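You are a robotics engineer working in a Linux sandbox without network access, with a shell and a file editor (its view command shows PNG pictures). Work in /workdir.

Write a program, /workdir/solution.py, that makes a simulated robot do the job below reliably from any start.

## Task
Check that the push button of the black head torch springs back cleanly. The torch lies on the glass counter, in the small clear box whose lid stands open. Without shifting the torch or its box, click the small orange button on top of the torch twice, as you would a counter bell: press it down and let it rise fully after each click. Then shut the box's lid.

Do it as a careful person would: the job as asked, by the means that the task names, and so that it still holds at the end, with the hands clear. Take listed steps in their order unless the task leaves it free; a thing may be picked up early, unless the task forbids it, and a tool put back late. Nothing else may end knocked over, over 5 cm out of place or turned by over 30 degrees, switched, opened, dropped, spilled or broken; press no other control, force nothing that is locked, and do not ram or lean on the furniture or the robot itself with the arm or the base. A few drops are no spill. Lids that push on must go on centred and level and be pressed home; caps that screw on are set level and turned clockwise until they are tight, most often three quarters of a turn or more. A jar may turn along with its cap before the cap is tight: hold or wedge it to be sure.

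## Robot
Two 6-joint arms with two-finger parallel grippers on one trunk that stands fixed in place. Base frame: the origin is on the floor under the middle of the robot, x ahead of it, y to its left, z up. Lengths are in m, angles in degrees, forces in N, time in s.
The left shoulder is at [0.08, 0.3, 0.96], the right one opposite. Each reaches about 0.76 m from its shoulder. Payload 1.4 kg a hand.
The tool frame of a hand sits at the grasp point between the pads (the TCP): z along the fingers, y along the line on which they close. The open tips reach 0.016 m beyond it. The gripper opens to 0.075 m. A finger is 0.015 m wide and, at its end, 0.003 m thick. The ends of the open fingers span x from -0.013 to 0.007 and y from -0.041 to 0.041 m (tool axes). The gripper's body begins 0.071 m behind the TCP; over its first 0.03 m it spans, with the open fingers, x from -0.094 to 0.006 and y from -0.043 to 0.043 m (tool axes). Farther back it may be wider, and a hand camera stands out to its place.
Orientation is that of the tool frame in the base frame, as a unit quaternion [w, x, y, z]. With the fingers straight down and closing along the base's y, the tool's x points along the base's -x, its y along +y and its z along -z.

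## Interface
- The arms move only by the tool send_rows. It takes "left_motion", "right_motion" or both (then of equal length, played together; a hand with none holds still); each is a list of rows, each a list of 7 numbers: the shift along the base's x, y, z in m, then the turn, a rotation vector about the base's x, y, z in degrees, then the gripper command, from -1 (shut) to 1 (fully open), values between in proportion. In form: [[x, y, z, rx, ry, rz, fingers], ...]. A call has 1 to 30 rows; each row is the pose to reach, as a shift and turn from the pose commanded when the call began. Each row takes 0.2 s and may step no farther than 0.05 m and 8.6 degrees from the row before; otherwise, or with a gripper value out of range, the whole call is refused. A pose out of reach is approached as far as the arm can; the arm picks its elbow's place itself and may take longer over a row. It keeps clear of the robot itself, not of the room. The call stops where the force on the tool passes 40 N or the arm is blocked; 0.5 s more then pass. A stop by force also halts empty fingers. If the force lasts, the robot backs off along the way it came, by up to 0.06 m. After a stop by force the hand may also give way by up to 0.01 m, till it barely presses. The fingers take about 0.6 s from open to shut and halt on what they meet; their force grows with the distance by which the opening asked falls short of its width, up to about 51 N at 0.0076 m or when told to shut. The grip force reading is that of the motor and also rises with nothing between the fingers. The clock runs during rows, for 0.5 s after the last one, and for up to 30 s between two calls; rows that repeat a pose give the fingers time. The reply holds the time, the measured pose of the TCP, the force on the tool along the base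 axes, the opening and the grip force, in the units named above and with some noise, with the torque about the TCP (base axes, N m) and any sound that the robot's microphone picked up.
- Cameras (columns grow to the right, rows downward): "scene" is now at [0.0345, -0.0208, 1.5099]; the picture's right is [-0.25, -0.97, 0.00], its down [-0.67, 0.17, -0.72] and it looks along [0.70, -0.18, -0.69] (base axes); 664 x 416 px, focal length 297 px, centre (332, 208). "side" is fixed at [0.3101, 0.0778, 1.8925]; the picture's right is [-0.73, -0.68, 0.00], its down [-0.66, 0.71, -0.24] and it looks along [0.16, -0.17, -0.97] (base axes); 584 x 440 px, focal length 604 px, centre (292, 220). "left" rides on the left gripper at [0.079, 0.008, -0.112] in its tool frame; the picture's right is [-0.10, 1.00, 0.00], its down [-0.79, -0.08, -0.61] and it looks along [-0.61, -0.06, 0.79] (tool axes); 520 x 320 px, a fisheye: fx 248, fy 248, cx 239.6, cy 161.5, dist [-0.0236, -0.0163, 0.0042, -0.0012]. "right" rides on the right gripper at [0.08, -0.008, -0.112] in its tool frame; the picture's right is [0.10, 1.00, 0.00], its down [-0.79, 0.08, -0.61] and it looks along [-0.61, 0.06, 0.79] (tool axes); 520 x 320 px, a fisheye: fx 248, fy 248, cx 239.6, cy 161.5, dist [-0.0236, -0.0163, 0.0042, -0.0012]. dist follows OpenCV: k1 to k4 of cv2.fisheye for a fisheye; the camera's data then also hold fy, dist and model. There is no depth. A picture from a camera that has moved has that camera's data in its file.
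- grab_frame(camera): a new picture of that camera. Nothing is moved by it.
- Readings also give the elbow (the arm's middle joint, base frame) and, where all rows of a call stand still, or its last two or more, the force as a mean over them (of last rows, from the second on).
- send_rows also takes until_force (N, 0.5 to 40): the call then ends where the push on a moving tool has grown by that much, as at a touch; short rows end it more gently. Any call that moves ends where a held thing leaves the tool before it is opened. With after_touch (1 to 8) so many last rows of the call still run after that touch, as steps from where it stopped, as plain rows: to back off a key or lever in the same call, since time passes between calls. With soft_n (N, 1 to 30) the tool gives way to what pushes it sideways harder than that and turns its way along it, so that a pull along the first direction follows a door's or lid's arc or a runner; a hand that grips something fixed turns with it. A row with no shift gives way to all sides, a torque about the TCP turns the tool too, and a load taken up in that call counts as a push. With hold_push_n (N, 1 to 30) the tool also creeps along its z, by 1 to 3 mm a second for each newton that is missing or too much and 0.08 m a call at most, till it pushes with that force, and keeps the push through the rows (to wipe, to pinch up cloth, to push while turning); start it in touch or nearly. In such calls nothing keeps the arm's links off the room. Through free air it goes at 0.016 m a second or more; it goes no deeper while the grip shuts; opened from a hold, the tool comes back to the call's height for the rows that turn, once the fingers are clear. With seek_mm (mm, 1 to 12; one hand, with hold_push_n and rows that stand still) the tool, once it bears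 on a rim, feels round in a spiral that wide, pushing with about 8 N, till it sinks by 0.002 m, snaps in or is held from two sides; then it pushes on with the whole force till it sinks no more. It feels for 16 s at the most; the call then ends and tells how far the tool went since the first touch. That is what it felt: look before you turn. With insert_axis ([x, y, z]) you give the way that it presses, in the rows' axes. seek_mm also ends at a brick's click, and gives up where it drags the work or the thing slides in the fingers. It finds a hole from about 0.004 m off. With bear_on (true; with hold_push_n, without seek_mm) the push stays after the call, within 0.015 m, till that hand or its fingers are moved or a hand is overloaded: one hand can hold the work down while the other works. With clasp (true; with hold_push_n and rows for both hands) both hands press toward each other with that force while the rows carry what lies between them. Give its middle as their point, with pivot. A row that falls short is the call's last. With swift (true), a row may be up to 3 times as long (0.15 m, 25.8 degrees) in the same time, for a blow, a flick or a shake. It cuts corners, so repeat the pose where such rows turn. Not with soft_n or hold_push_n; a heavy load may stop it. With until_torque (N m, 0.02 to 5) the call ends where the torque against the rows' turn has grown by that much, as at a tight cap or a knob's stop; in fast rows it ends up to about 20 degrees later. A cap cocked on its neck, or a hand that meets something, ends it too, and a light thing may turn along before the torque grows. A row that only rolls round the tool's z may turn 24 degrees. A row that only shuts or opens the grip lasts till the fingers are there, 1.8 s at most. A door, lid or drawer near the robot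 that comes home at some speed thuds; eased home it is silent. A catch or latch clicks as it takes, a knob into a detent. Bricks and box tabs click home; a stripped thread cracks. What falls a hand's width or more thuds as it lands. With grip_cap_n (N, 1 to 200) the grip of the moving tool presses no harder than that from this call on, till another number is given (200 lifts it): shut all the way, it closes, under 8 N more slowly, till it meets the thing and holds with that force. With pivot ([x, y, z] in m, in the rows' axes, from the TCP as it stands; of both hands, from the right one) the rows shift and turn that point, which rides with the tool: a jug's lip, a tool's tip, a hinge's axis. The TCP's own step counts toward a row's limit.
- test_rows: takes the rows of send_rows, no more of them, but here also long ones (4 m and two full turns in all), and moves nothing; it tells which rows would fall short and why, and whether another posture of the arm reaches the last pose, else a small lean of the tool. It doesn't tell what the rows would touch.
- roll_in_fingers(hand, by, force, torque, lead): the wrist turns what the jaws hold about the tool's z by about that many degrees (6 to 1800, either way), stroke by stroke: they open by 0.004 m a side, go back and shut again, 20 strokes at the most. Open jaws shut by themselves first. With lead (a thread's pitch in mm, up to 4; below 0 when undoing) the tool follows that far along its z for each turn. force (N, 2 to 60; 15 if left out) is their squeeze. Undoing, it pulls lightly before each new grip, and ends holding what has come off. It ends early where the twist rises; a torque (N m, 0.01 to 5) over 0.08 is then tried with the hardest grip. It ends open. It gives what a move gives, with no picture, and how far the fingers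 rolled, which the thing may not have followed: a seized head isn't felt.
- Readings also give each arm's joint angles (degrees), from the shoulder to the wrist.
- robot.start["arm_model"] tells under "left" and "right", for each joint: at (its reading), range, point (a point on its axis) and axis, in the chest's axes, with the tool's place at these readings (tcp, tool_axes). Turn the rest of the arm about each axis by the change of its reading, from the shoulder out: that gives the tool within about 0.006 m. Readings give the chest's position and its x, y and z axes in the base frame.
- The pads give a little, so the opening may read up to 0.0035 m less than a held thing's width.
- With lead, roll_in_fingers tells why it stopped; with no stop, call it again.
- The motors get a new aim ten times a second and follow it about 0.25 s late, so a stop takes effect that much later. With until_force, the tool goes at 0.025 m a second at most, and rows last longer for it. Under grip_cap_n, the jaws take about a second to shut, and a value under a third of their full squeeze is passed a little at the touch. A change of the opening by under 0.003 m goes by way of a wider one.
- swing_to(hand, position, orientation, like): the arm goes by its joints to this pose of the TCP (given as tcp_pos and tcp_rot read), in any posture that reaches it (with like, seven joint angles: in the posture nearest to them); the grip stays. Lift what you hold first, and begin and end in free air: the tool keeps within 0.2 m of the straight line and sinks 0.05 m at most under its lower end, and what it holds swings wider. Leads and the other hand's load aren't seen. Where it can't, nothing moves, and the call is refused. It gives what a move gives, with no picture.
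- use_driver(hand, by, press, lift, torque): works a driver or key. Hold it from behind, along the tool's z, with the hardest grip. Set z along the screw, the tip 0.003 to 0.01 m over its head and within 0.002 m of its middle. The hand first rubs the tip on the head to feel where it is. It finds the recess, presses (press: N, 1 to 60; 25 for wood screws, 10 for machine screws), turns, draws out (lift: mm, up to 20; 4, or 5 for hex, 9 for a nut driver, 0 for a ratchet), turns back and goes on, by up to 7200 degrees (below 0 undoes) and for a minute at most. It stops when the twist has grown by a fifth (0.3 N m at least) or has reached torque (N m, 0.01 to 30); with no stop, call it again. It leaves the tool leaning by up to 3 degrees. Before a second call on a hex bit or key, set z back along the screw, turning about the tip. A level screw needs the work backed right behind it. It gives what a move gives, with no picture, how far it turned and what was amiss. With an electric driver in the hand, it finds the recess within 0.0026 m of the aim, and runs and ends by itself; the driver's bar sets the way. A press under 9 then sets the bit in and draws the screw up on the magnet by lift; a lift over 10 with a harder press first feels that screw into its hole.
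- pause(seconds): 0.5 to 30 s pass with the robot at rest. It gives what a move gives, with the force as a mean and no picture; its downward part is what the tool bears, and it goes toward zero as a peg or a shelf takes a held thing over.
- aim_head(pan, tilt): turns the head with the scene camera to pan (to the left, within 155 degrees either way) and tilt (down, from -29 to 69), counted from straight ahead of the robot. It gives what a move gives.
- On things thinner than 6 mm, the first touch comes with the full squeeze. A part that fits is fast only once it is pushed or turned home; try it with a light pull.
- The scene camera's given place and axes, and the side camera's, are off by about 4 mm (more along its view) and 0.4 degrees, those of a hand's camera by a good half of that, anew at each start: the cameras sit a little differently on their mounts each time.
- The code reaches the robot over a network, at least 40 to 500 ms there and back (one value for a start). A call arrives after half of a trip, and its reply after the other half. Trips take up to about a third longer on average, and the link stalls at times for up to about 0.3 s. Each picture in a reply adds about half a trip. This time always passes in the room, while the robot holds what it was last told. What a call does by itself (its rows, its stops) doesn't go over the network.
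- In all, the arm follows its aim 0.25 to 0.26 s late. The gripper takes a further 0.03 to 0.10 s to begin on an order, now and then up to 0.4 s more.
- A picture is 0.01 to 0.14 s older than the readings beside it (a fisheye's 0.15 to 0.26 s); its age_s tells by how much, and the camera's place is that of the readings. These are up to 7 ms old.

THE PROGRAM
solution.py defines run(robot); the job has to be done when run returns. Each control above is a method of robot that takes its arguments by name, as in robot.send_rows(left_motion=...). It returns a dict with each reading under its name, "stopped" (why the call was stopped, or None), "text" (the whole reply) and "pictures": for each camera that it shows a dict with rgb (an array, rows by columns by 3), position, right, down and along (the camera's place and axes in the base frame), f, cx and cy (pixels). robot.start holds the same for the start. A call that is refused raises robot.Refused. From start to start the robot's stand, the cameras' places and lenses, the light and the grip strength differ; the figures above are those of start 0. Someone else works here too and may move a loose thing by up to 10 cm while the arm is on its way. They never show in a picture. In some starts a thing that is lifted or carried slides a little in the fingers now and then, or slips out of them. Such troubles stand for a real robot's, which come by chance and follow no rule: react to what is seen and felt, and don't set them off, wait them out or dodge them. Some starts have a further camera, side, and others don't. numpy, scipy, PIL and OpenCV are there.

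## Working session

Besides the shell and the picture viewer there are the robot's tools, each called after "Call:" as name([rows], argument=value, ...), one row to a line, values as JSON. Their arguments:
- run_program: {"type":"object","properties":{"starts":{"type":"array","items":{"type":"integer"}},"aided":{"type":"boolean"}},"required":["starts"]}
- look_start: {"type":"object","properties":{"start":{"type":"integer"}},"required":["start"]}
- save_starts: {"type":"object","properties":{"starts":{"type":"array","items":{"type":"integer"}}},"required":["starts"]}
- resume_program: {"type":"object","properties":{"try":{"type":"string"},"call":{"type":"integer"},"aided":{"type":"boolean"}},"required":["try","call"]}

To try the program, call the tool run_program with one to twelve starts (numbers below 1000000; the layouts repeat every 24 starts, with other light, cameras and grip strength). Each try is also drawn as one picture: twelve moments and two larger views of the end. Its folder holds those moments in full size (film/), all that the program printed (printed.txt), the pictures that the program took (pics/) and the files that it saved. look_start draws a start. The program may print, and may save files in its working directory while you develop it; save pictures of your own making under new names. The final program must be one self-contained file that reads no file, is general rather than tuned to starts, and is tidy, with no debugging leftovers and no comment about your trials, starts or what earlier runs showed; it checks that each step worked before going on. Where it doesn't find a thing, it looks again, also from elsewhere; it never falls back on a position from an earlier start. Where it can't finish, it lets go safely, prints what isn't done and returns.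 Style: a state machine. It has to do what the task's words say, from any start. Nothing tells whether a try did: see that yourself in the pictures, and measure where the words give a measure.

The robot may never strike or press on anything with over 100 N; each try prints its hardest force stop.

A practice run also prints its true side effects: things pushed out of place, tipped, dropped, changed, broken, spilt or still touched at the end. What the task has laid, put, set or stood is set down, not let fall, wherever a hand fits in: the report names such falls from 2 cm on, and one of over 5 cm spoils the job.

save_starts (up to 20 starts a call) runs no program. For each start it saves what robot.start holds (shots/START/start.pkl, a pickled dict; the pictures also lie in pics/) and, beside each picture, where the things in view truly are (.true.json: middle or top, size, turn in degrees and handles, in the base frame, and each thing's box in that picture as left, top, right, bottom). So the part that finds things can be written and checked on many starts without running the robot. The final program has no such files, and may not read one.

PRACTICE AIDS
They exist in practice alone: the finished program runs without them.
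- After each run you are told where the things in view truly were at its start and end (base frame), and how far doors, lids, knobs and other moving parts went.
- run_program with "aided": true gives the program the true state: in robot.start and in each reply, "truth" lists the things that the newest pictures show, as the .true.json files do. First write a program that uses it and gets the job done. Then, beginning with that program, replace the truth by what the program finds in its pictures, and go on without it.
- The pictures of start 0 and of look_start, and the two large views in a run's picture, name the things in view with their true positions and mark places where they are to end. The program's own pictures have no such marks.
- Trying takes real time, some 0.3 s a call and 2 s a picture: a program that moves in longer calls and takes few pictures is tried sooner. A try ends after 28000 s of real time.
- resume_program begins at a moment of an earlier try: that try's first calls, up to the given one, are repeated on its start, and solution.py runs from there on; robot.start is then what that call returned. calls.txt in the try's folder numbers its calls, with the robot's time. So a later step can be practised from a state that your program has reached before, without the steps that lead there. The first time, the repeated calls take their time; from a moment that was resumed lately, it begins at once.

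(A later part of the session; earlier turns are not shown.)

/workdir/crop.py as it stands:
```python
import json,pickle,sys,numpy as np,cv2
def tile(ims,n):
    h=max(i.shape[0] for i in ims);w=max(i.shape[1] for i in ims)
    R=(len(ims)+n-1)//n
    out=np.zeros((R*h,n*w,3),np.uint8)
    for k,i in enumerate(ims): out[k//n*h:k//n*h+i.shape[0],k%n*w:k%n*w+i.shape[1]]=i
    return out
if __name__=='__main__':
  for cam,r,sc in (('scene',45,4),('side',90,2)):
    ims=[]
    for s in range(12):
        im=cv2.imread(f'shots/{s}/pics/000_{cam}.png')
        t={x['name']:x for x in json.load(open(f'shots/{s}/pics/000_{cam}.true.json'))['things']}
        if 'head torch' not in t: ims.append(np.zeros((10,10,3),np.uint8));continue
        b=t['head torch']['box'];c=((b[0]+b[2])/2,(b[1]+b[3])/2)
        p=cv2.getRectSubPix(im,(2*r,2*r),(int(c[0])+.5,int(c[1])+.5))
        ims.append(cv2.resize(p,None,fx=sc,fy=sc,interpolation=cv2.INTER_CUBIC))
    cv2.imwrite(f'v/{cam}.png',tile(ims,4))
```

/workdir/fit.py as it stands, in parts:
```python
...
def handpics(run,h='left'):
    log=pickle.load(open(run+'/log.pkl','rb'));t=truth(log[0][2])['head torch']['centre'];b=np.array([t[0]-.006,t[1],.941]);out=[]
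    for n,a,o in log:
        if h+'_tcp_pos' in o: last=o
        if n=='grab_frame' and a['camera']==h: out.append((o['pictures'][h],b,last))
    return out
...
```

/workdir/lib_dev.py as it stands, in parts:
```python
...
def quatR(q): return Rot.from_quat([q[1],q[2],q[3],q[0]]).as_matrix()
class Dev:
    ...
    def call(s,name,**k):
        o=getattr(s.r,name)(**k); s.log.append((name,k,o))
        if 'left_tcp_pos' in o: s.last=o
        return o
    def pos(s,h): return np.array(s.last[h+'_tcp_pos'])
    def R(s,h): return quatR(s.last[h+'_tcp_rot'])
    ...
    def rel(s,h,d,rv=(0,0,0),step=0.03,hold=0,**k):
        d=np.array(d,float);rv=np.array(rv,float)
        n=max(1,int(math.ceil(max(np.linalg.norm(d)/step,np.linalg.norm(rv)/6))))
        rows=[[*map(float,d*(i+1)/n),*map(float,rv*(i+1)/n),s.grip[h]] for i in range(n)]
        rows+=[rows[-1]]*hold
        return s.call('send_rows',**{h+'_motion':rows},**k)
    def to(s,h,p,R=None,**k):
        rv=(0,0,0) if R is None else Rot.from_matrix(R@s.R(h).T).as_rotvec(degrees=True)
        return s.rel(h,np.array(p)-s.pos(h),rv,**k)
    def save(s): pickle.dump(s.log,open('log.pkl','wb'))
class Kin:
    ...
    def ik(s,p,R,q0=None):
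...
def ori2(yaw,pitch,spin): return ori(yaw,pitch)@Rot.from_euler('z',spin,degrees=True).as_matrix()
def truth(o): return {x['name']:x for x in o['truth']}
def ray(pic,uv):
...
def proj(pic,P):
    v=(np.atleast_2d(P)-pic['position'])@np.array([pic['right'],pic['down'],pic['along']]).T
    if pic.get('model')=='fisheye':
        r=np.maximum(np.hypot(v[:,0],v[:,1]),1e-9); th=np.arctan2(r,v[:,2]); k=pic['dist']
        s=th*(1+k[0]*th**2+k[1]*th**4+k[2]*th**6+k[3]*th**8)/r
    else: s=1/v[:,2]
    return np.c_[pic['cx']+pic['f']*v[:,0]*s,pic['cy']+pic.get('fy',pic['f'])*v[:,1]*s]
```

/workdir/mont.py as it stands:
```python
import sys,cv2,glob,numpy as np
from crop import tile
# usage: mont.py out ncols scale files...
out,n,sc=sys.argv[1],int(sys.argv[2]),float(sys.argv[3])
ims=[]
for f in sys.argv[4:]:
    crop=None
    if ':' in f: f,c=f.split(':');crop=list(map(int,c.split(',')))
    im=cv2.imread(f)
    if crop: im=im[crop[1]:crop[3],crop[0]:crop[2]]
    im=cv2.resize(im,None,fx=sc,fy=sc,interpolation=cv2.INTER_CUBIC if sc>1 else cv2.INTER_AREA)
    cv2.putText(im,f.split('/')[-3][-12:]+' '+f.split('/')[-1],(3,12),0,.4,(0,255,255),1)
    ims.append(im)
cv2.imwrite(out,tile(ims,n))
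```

View /workdir/v/a.png

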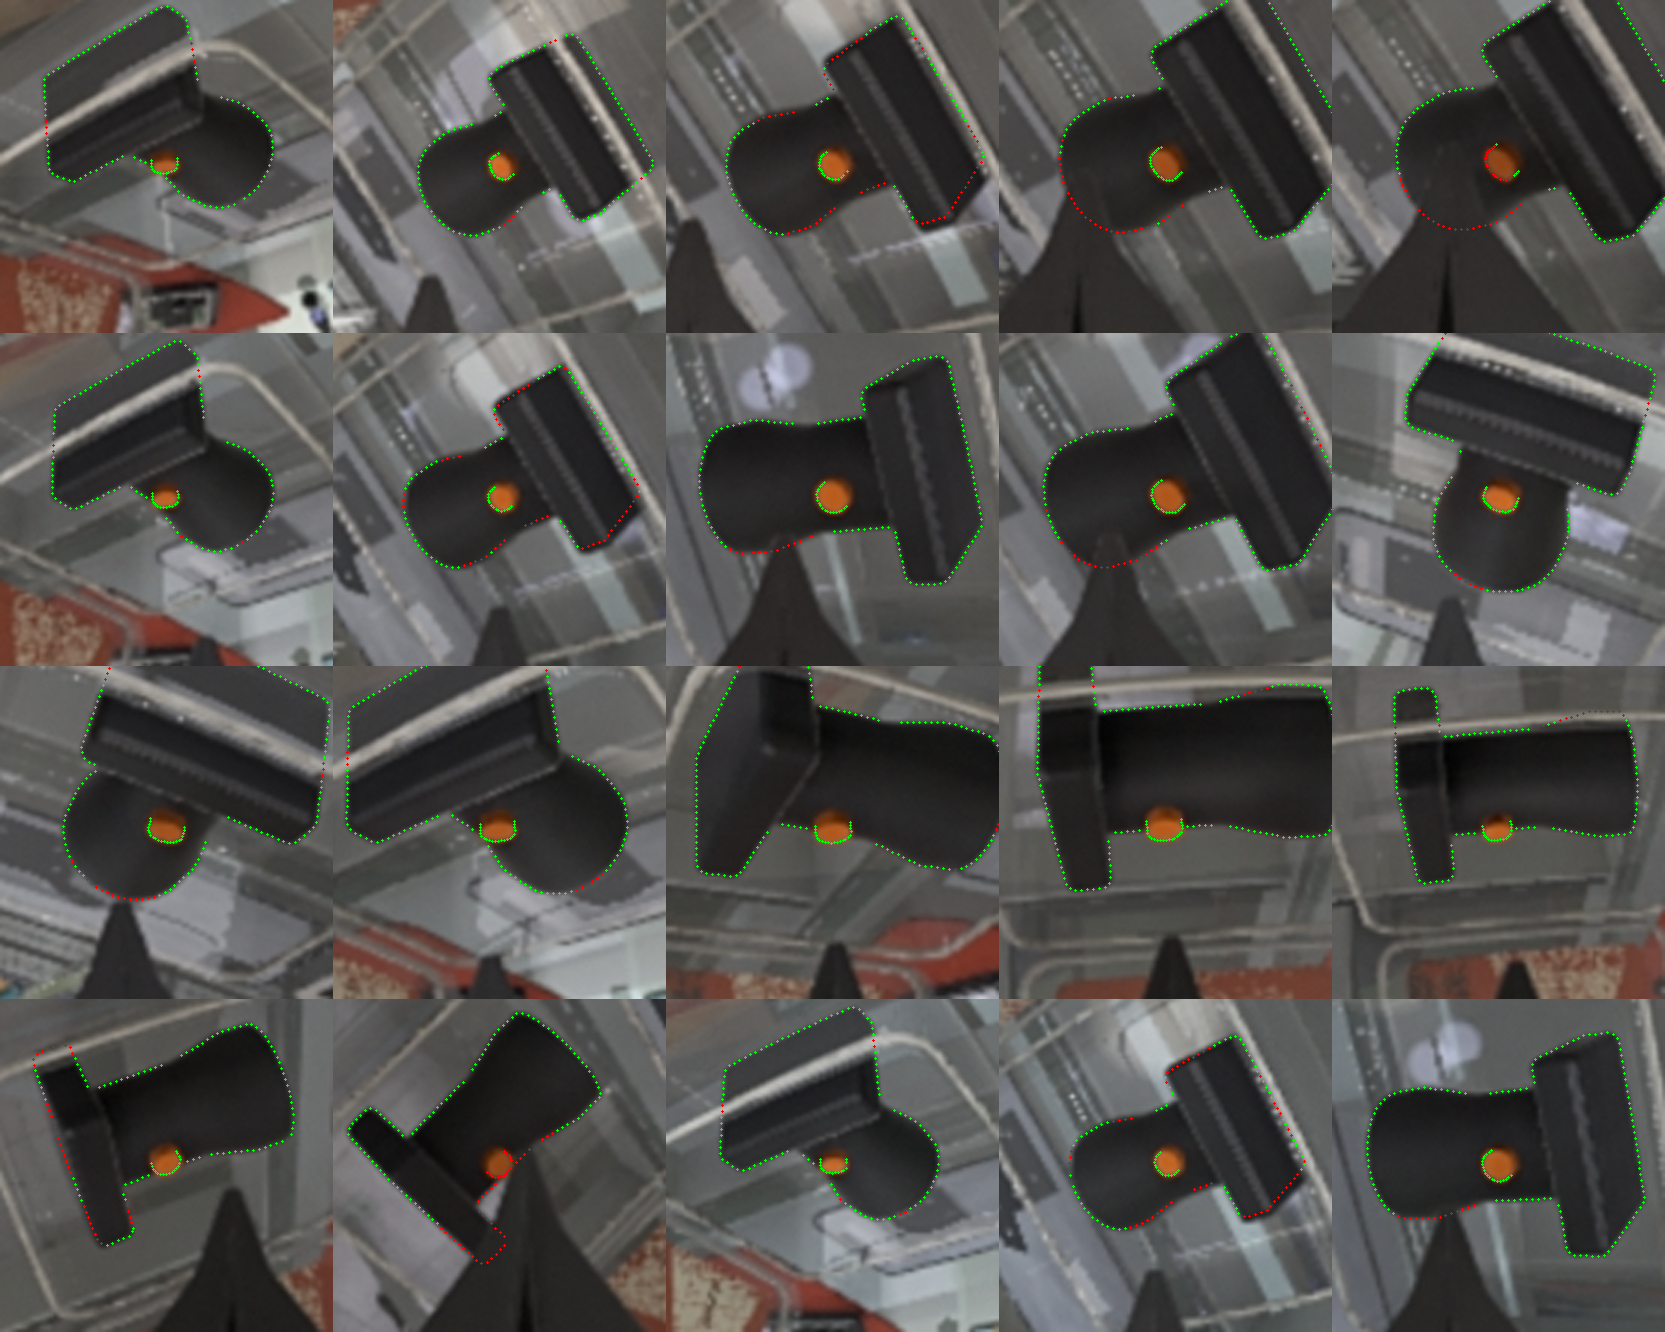

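```bash
cd /workdir; python3 mont.py v/a.png 4 1.9 $(for s in 0 1 2 3 4 9 12 13 16 21 22 30; do echo shots/$s/pics/000_left.png:145,105,335,235; done); python3 - <<'E'
from fit import *
for run in ('runs/006_start0','runs/008_start9','runs/008_start13'):
    P=handpics(run); m=np.mean([p[0]['rgb'] for p in P],0)
    cv2.imwrite('v/m%s.png'%run[-1],cv2.resize(m[110:250,160:320,::-1].astype(np.uint8),None,fx=3,fy=3,interpolation=cv2.INTER_CUBIC))
a=cv2.imread('v/a.png');b=np.hstack([cv2.imread('v/m%s.png'%k) for k in '093'])
cv2.imwrite('v/a.png',np.vstack([a[:,:1440],b]))
for s in (0,1,2,9):
    st=pickle.load(open(f'shots/{s}/start.pkl','rb'));p=st['pictures']['left'];R=quatR(st['left_tcp_rot'])
    print(R.T@(p['position']-st['left_tcp_pos']),R.T@p['along'],R.T@p['right'],p['f'],p['cx'],p['cy'],p['rgb'].shape)
E
```

```text
[ 0.0797  0.0073 -0.1119] [-0.6081 -0.059   0.7916] [-0.097   0.9953 -0.0003] 248.0 239.6 161.5 (320, 520, 3)
[ 0.079   0.0084 -0.1121] [-0.6093 -0.0616  0.7905] [-0.0973  0.9952  0.0025] 248.0 239.6 161.5 (320, 520, 3)
[ 0.0799  0.0082 -0.1122] [-0.6084 -0.0615  0.7912] [-0.0989  0.995   0.0013] 248.0 239.6 161.5 (320, 520, 3)
[ 0.08    0.0082 -0.112 ] [-0.608  -0.0597  0.7916] [-0.0985  0.9952 -0.0007] 248.0 239.6 161.5 (320, 520, 3)
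```

View /workdir/v/a.png

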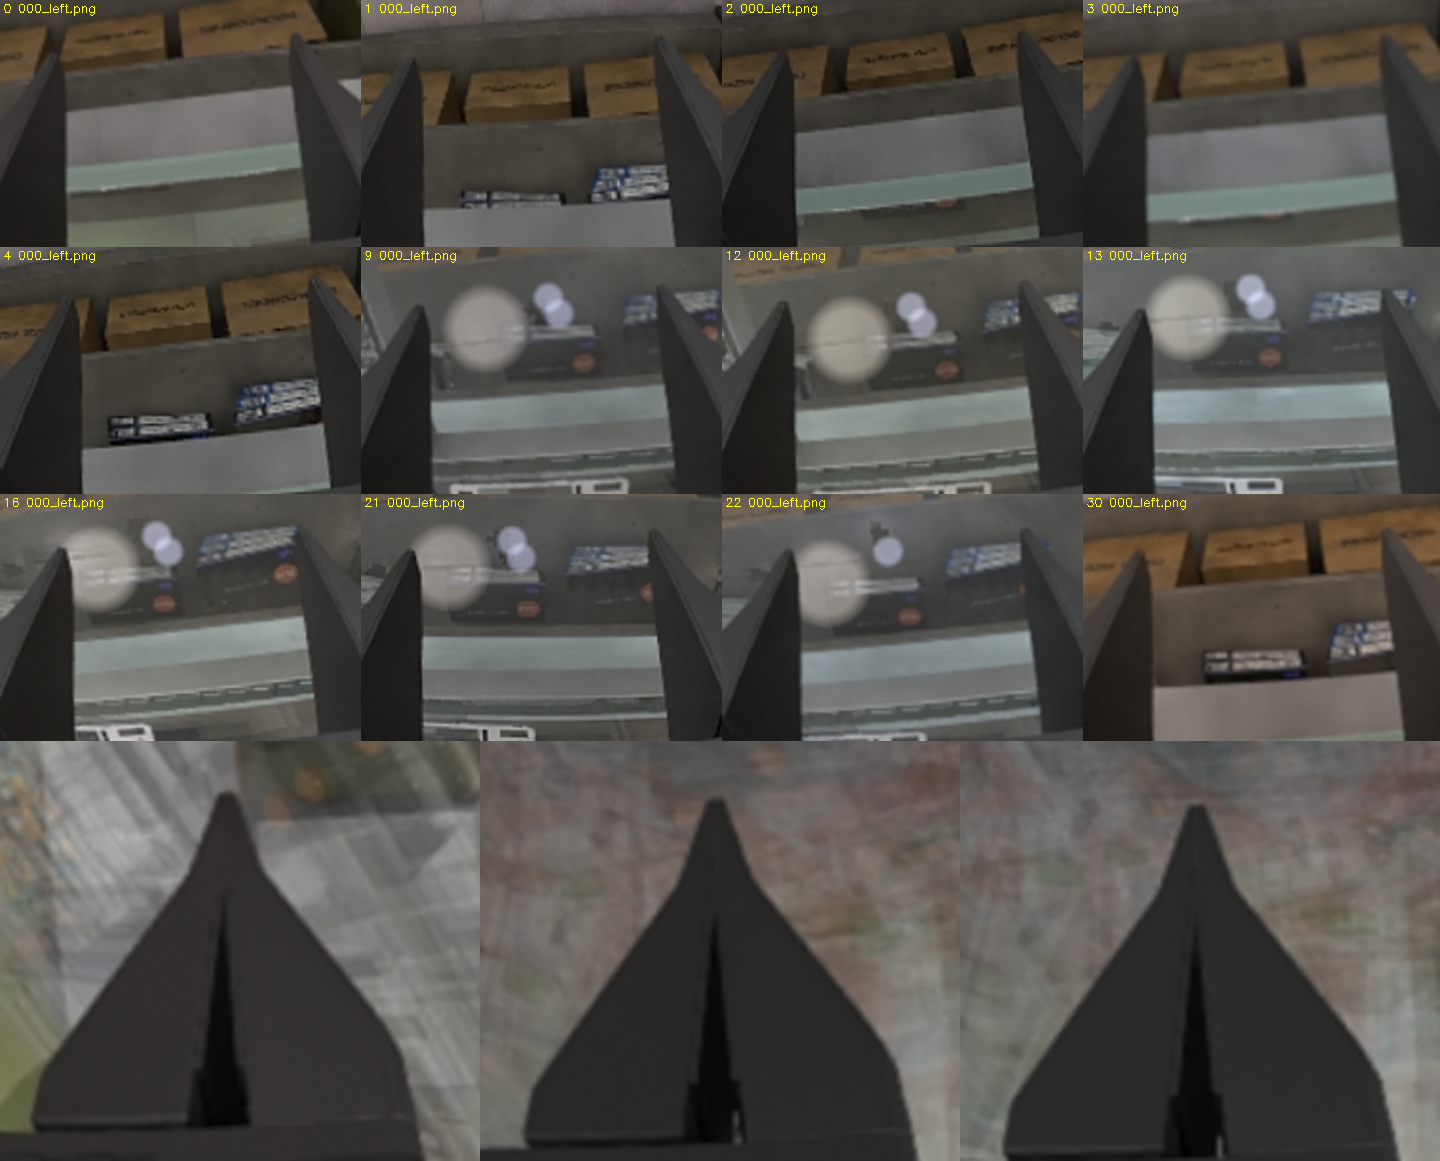

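```bash
cd /workdir; cat > fing.py <<'E'
from fit import *
import os
M={}
for h in('left','right'):
    A=[]
    for s in os.listdir('shots'):
        st=pickle.load(open(f'shots/{s}/start.pkl','rb'));p=st['pictures'][h];R=quatR(st[h+'_tcp_rot'])
        A.append([R.T@(p['position']-st[h+'_tcp_pos']),R.T@p['right'],R.T@p['down'],R.T@p['along']])
    M[h]=np.mean(A,0);print(h,M[h],np.std(A,0)[0])
for run in ('runs/006_start0','runs/008_start9','runs/008_start13'):
    P=handpics(run); m=gaussian_filter(np.mean([p[0]['rgb'].mean(2) for p in P],0),.5)
    pic=dict(P[0][0]);pic.update(zip(('position','right','down','along'),M['left']))
    s=''
    def pl(uv):
        r=ray(pic,uv)[0];return pic['position']+r*(.0065-pic['position'][0])/r[0]
    ctr=[]
    for z in (.014,.011,.008,.004,0,-.004,-.008,-.012,-.02,-.03,-.04,-.05,-.055):
        y=np.arange(-.04,.04,.0001);uv=proj(pic,np.c_[0*y+.0065,y,0*y+z]);v=map_coordinates(m,[uv[:,1],uv[:,0]],order=3);g=np.gradient(v)
        hw=.004+max(0,.012-z)*.55
        l=y[np.argmin(g*((y>-hw-.003)&(y<-hw*.4)))];r=y[np.argmax(g*((y<hw+.003)&(y>hw*.2)))]
        s+='z%.0f: %.1f c%.1f| '%(z*1e3,(r-l)/2*1e3,(r+l)/2*1e3);ctr.append((l+r)/2)
    z=np.arange(.005,.025,.00005);uv=proj(pic,np.c_[0*z+.0065,0*z+ctr[2],z]);v=map_coordinates(m,[uv[:,1],uv[:,0]],order=3)
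    print(run,'apex z %.1f'%(z[np.argmax(np.gradient(v))]*1e3),s)
E
python3 fing.py
```

```text
left [[ 0.0795  0.008  -0.112 ]
 [-0.0977  0.9952  0.0004]
 [-0.7871 -0.077  -0.6119]
 [-0.609  -0.0601  0.7909]] [0.0004 0.0004 0.0001]
right [[ 0.0793 -0.0078 -0.1123]
 [ 0.0975  0.9952  0.0002]
 [-0.7871  0.0772 -0.612 ]
 [-0.6091  0.0595  0.7908]] [0.0007 0.0006 0.0002]
runs/006_start0 apex z 17.2 z14: 2.6 c-1.8| z11: 2.8 c-1.8| z8: 3.2 c-1.8| z4: 3.9 c-1.9| z0: 4.5 c-1.8| z-4: 5.5 c-1.7| z-8: 6.1 c-1.9| z-12: 7.3 c-1.9| z-20: 10.7 c-2.0| z-30: 14.8 c-1.9| z-40: 18.9 c-1.8| z-50: 22.9 c-2.1| z-55: 23.6 c-2.2| 
runs/008_start9 apex z 14.0 z14: 1.8 c-0.3| z11: 2.2 c-0.2| z8: 2.7 c-0.1| z4: 3.4 c-0.0| z0: 4.2 c-0.1| z-4: 5.0 c-0.2| z-8: 5.7 c-0.4| z-12: 6.5 c-0.4| z-20: 9.3 c-0.0| z-30: 13.5 c-0.1| z-40: 17.6 c0.0| z-50: 21.7 c-0.0| z-55: 23.4 c-0.3| 
runs/008_start13 apex z 12.0 z14: 5.7 c1.3| z11: 1.9 c-0.0| z8: 2.4 c-0.1| z4: 3.3 c-0.1| z0: 4.1 c-0.2| z-4: 4.9 c-0.3| z-8: 8.8 c-3.5| z-12: 8.7 c-2.7| z-20: 8.5 c-0.2| z-30: 12.5 c0.2| z-40: 16.7 c0.1| z-50: 20.9 c0.2| z-55: 22.8 c-0.0| 
```

```bash
cd /workdir; cat > plan6.py <<'E'
from lib_dev import *
st=pickle.load(open('shots/0/start.pkl','rb'))
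k=Kin(st,'right')
for piv in ([.545,-.079,.946],[.595,-.029,.946],[.495,.021,.946],[.495,-.079,.946]):
  for yaw,pitch in ((35,50),(50,50),(50,60),(65,60)):
    s=''
    for a in (120,90,45,0):
        R=ori2(yaw,pitch,0);p=np.array(piv)+[0,.08*np.cos(np.radians(a)),.08*np.sin(np.radians(a))+.006]-R[:,2]*.016
        q,e=k.ik(p,R);s+='%s%s '%(q[[1,3,4,5,6]].round().astype(int),'!' if e>1e-3 else '')
    print(piv,yaw,pitch,s)
E
python3 plan6.py
cat > exp6.py <<'E'
def run(robot):
    d=Dev(robot)
    t=truth(robot.start)
    piv=np.array(t['torch box lid']['pivot'])
    h='right'; d.grip[h]=-1
    if d.pos(h)[2]<1: d.rel(h,[0,0,1.02-d.pos(h)[2]])
    R=ori2(45,50,0)
    P=lambda a,r=.08,o=.008: piv+[0,r*np.cos(np.radians(a))-o*np.sin(np.radians(a)),r*np.sin(np.radians(a))+o*np.cos(np.radians(a))]-R[:,2]*.016
    d.to(h,P(105,o=.08)+[-.05,0,.03],R,hold=1)
    d.to(h,P(105,o=.03),R,hold=1); d.call('grab_frame',camera=h)
    cur=P(105,o=.03)
    for a in list(range(105,-1,-7))+[-4,-8,-12,-16]:
        p=P(a) if a>=0 else P(0)+[0,0,a*.0014]
        o=d.rel(h,p-cur,step=.01,hold=1);cur=p
        g=d.call('grab_frame',camera='scene' if a%2 else h);t=truth(g)
        print(a,d.pos(h)-p,o[h+'_contact_force'],t['torch box lid']['now'],t.get('clear torch box',{}).get('centre'),[l for l in o['text'].split('\n') if not l.startswith(('left','right','chest','head','clock'))])
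    d.rel(h,[0,0,.06]);d.call('grab_frame',camera=h);d.rel(h,[-.06,-.08,.03]);d.call('grab_frame',camera=h);d.call('grab_frame',camera='scene')
    d.save()
E
cat lib_dev.py exp6.py > solution.py
```

```text
[0.545, -0.079, 0.946] 35 50 [ 18  83  30  76 -12] [22 76 33 80 -9] [27 74 29 85 -4] [30 82 18 87 -3] 
[0.545, -0.079, 0.946] 50 50 [ 23  76  38  63 -26] [ 25  70  39  66 -22] [ 30  70  34  71 -17] [ 32  78  22  73 -15] 
[0.545, -0.079, 0.946] 50 60 [ 16  92  19  57 -22] [ 18  87  19  61 -18] [ 22  87  13  67 -14] [ 27  94   1  70 -12] 
[0.545, -0.079, 0.946] 65 60 [ 24  79  34  43 -38] [ 25  75  32  47 -33] [ 28  77  24  52 -27] [ 32  85  11  54 -25] 
[0.595, -0.029, 0.946] 35 50 [35 59 37 79 -9] [40 47 43 82 -6] [49 38 43 87 -3] [49 50 30 88 -1] 
[0.595, -0.029, 0.946] 50 50 [ 40  50  45  66 -22] [ 46  36  51  69 -19] [ 55  27  51  73 -15] [ 52  45  35  75 -13] 
[0.595, -0.029, 0.946] 50 60 [ 30  73  22  61 -19] [ 33  66  25  65 -16] [ 39  62  21  70 -12] [ 43  69  10  72 -11] 
[0.595, -0.029, 0.946] 65 60 [ 39  56  38  47 -33] [ 42  49  39  50 -29] [ 47  47  34  55 -24] [ 49  57  21  57 -22] 
[0.495, 0.021, 0.946] 35 50 [17 85 28 88 -2] [23 75 32 91  1] [31 67 31 96  5] [36 73 21 97  6] 
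[0.495, 0.021, 0.946] 50 50 [ 19  82  31  74 -14] [ 24  73  34  77 -11] [32 67 32 81 -7] [36 73 21 83 -6] 
[0.495, 0.021, 0.946] 50 60 [ 12  98  12  70 -12] [16 90 14 74 -9] [24 86 11 80 -6] [30 90  0 82 -5] 
[0.495, 0.021, 0.946] 65 60 [ 17  90  21  54 -24] [ 21  83  22  58 -21] [ 28  80  17  63 -17] [ 33  85   6  65 -15] 
[0.495, -0.079, 0.946] 35 50 [  8  96  27  78 -11] [11 90 29 82 -7] [17 88 25 88 -2] [21 95 13 90  0] 
[0.495, -0.079, 0.946] 50 50 [ 11  91  33  64 -24] [ 14  86  34  68 -20] [ 19  85  28  73 -15] [ 22  93  16  75 -13] 
[0.495, -0.079, 0.946] 50 60 [  6 105  16  58 -21] [  7 101  16  63 -17] [ 12 101   9  70 -12] [ 18 107  -3  72 -11] 
[0.495, -0.079, 0.946] 65 60 [ 13  94  29  44 -37] [ 14  91  27  48 -31] [ 17  93  18  54 -25] [ 22 100   5  56 -23] 
```

Call:
run_program(starts=[0], aided=true)

```text
start 0: the program ran to its end; ended at 34 s after 49 calls; force stops 0; side effects: none; picture: runs/009_start0/film.png
truly, at the start (base frame, m): torch box lid middle [0.545, -0.099, 0.993], turned to 105.0 degrees (shut 0.0, open 105.0); head torch middle [0.544, -0.03, 0.923], turned -90.0 degrees; clear torch box middle [0.545, -0.03, 0.923], turned -90.0 degrees; silver middle frame middle [0.646, 0.162, 0.903], turned -2.0 degrees; phone battery middle [0.692, -0.221, 0.907], turned -36.0 degrees; white foam sheet middle [0.685, -0.245, 0.766], turned -90.0 degrees; opened phone middle [0.699, -0.211, 0.908], turned -36.0 degrees; red work mat top [0.713, -0.323, 0.903], turned -90.0 degrees; grey back cover middle [0.651, -0.013, 0.901], turned -179.0 degrees; plum 6.5 inch screen guard middle [0.7, -0.414, 0.9], turned -77.0 degrees; white foam sheet middle [0.712, 0.21, 0.766], turned -90.0 degrees
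truly, at the end (base frame, m): torch box lid middle [0.545, -0.028, 0.953], turned to -0.0 degrees (shut 0.0, open 105.0); head torch middle [0.544, -0.03, 0.923], turned -90.0 degrees; clear torch box middle [0.545, -0.03, 0.923], turned -90.0 degrees; grey back cover middle [0.651, -0.013, 0.901], turned -179.0 degrees; phone battery middle [0.692, -0.221, 0.907], turned -36.0 degrees; opened phone middle [0.699, -0.211, 0.908], turned -36.0 degrees; red work mat top [0.713, -0.323, 0.903], turned -90.0 degrees; tweezers leg middle [0.767, -0.009, 0.904], turned to 3.0 degrees (shut 0.0, open 3.0); silver middle frame middle [0.646, 0.162, 0.903], turned -2.0 degrees; straight tweezers middle [0.764, -0.009, 0.901], turned -99.0 degrees; swivel cap middle [0.794, -0.106, 0.906], turned to 0.0 degrees (shut 0.0, open 360.0); red peel tab middle [0.757, 0.122, 0.909], turned -161.0 degrees; white foam sheet middle [0.685, -0.245, 0.766], turned -90.0 degrees; black screwdriver middle [0.854, -0.125, 0.906], turned -108.0 degrees; grey phone middle [0.83, 0.052, 0.905], turned -98.0 degrees; black phone middle [0.779, 0.146, 0.904], turned -99.0 degrees
truly, parts that move: torch box lid turns from 0 (shut) to 105 (open) degrees: 105 at the start, -0 to 105 on the way, -0 at the end; swivel cap turns from 0 (shut) to 360 (open) degrees: 0 at the start, 0 to 0 on the way, 0 at the end; tweezers leg turns from 0 (shut) to 3 (open) degrees: 3 at the start, 3 to 3 on the way, 3 at the end; power button slides from 0 (shut) to 1 (open) mm: -0 at the start, -0 to -0 on the way, -0 at the end; torch button slides from 0 (shut) to 2 (open) mm: -0 at the start, -0 to -0 on the way, -0 at the end
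105 [-0.0008 -0.0011 -0.0001] [-5.0, -1.6, -2.1] 101.5 [0.545, -0.03, 0.923] []
98 [-0.0009 -0.0009 -0.0003] [-5.3, -1.3, -1.4] 95.7 [0.545, -0.03, 0.923] []
91 [-0.001  -0.0004 -0.    ] [-5.0, -2.6, -1.4] 88.7 [0.545, -0.03, 0.923] []
84 [-0.     -0.0018  0.    ] [-4.6, -1.3, -2.6] 83.0 [0.545, -0.03, 0.923] []
77 [-0.0014 -0.0015 -0.001 ] [-4.6, -2.5, -2.6] 75.7 [0.545, -0.03, 0.923] []
70 [-0.0029 -0.002  -0.002 ] [-4.7, -1.4, -1.2] 68.8 [0.545, -0.03, 0.923] []
63 [-0.0023 -0.0016 -0.0016] [-4.7, -2.4, -2.8] 61.6 [0.545, -0.03, 0.923] []
56 [-0.0025 -0.0008 -0.001 ] [-4.2, -2.1, -1.9] 54.0 [0.545, -0.03, 0.923] []
49 [-0.0016 -0.0015  0.0022] [2.1, 0.3, 2.3] 47.9 [0.545, -0.03, 0.923] []
42 [-0.0008 -0.0005  0.0043] [0.3, -0.2, 2.0] 41.1 [0.545, -0.03, 0.923] []
35 [-0.0001  0.0012  0.0028] [0.2, -0.3, 2.8] 31.7 [0.545, -0.03, 0.923] []
28 [ 0.0003 -0.0002  0.005 ] [0.6, -1.0, 2.0] 26.3 [0.545, -0.03, 0.923] []
21 [-0.0001 -0.0003  0.0043] [-0.6, -0.4, 0.0] 18.4 [0.545, -0.03, 0.923] []
14 [ 0.0005 -0.0001  0.0047] [-0.4, -0.5, 1.6] 11.2 [0.545, -0.03, 0.923] []
7 [0.0002 0.0002 0.0053] [0.0, -0.7, 1.6] 4.2 [0.545, -0.03, 0.923] []
0 [0.0016 0.0005 0.0089] [0.2, -0.2, 3.3] -0.0 [0.545, -0.03, 0.923] ['heard: click']
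-4 [0.005  0.0027 0.0144] [0.5, 0.0, 2.8] -0.0 [0.545, -0.03, 0.923] []
-8 [0.0069 0.0041 0.0195] [0.0, -0.3, 3.2] -0.0 [0.545, -0.03, 0.923] []
-12 [0.01   0.0057 0.0247] [1.0, 0.9, 4.2] -0.0 [0.545, -0.03, 0.923] []
-16 [0.0123 0.0072 0.03  ] [2.1, 1.5, 4.2] -0.0 [0.545, -0.03, 0.923] []
```

```bash
cd /workdir; R=$(ls -d runs/*|tail -1); cat $R/printed.txt;  python3 mont.py v/a.png 3 .95 $(ls $R/pics/0*_right.png | tail -n +2 | sed -n '1p;2p;3p;5p;7p;9p;11p;13p;15p')
```

```text
105 [-0.0008 -0.0011 -0.0001] [-5.0, -1.6, -2.1] 101.5 [0.545, -0.03, 0.923] []
98 [-0.0009 -0.0009 -0.0003] [-5.3, -1.3, -1.4] 95.7 [0.545, -0.03, 0.923] []
91 [-0.001  -0.0004 -0.    ] [-5.0, -2.6, -1.4] 88.7 [0.545, -0.03, 0.923] []
84 [-0.     -0.0018  0.    ] [-4.6, -1.3, -2.6] 83.0 [0.545, -0.03, 0.923] []
77 [-0.0014 -0.0015 -0.001 ] [-4.6, -2.5, -2.6] 75.7 [0.545, -0.03, 0.923] []
70 [-0.0029 -0.002  -0.002 ] [-4.7, -1.4, -1.2] 68.8 [0.545, -0.03, 0.923] []
63 [-0.0023 -0.0016 -0.0016] [-4.7, -2.4, -2.8] 61.6 [0.545, -0.03, 0.923] []
56 [-0.0025 -0.0008 -0.001 ] [-4.2, -2.1, -1.9] 54.0 [0.545, -0.03, 0.923] []
49 [-0.0016 -0.0015  0.0022] [2.1, 0.3, 2.3] 47.9 [0.545, -0.03, 0.923] []
42 [-0.0008 -0.0005  0.0043] [0.3, -0.2, 2.0] 41.1 [0.545, -0.03, 0.923] []
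35 [-0.0001  0.0012  0.0028] [0.2, -0.3, 2.8] 31.7 [0.545, -0.03, 0.923] []
28 [ 0.0003 -0.0002  0.005 ] [0.6, -1.0, 2.0] 26.3 [0.545, -0.03, 0.923] []
21 [-0.0001 -0.0003  0.0043] [-0.6, -0.4, 0.0] 18.4 [0.545, -0.03, 0.923] []
14 [ 0.0005 -0.0001  0.0047] [-0.4, -0.5, 1.6] 11.2 [0.545, -0.03, 0.923] []
7 [0.0002 0.0002 0.0053] [0.0, -0.7, 1.6] 4.2 [0.545, -0.03, 0.923] []
0 [0.0016 0.0005 0.0089] [0.2, -0.2, 3.3] -0.0 [0.545, -0.03, 0.923] ['heard: click']
-4 [0.005  0.0027 0.0144] [0.5, 0.0, 2.8] -0.0 [0.545, -0.03, 0.923] []
-8 [0.0069 0.0041 0.0195] [0.0, -0.3, 3.2] -0.0 [0.545, -0.03, 0.923] []
-12 [0.01   0.0057 0.0247] [1.0, 0.9, 4.2] -0.0 [0.545, -0.03, 0.923] []
-16 [0.0123 0.0072 0.03  ] [2.1, 1.5, 4.2] -0.0 [0.545, -0.03, 0.923] []
```

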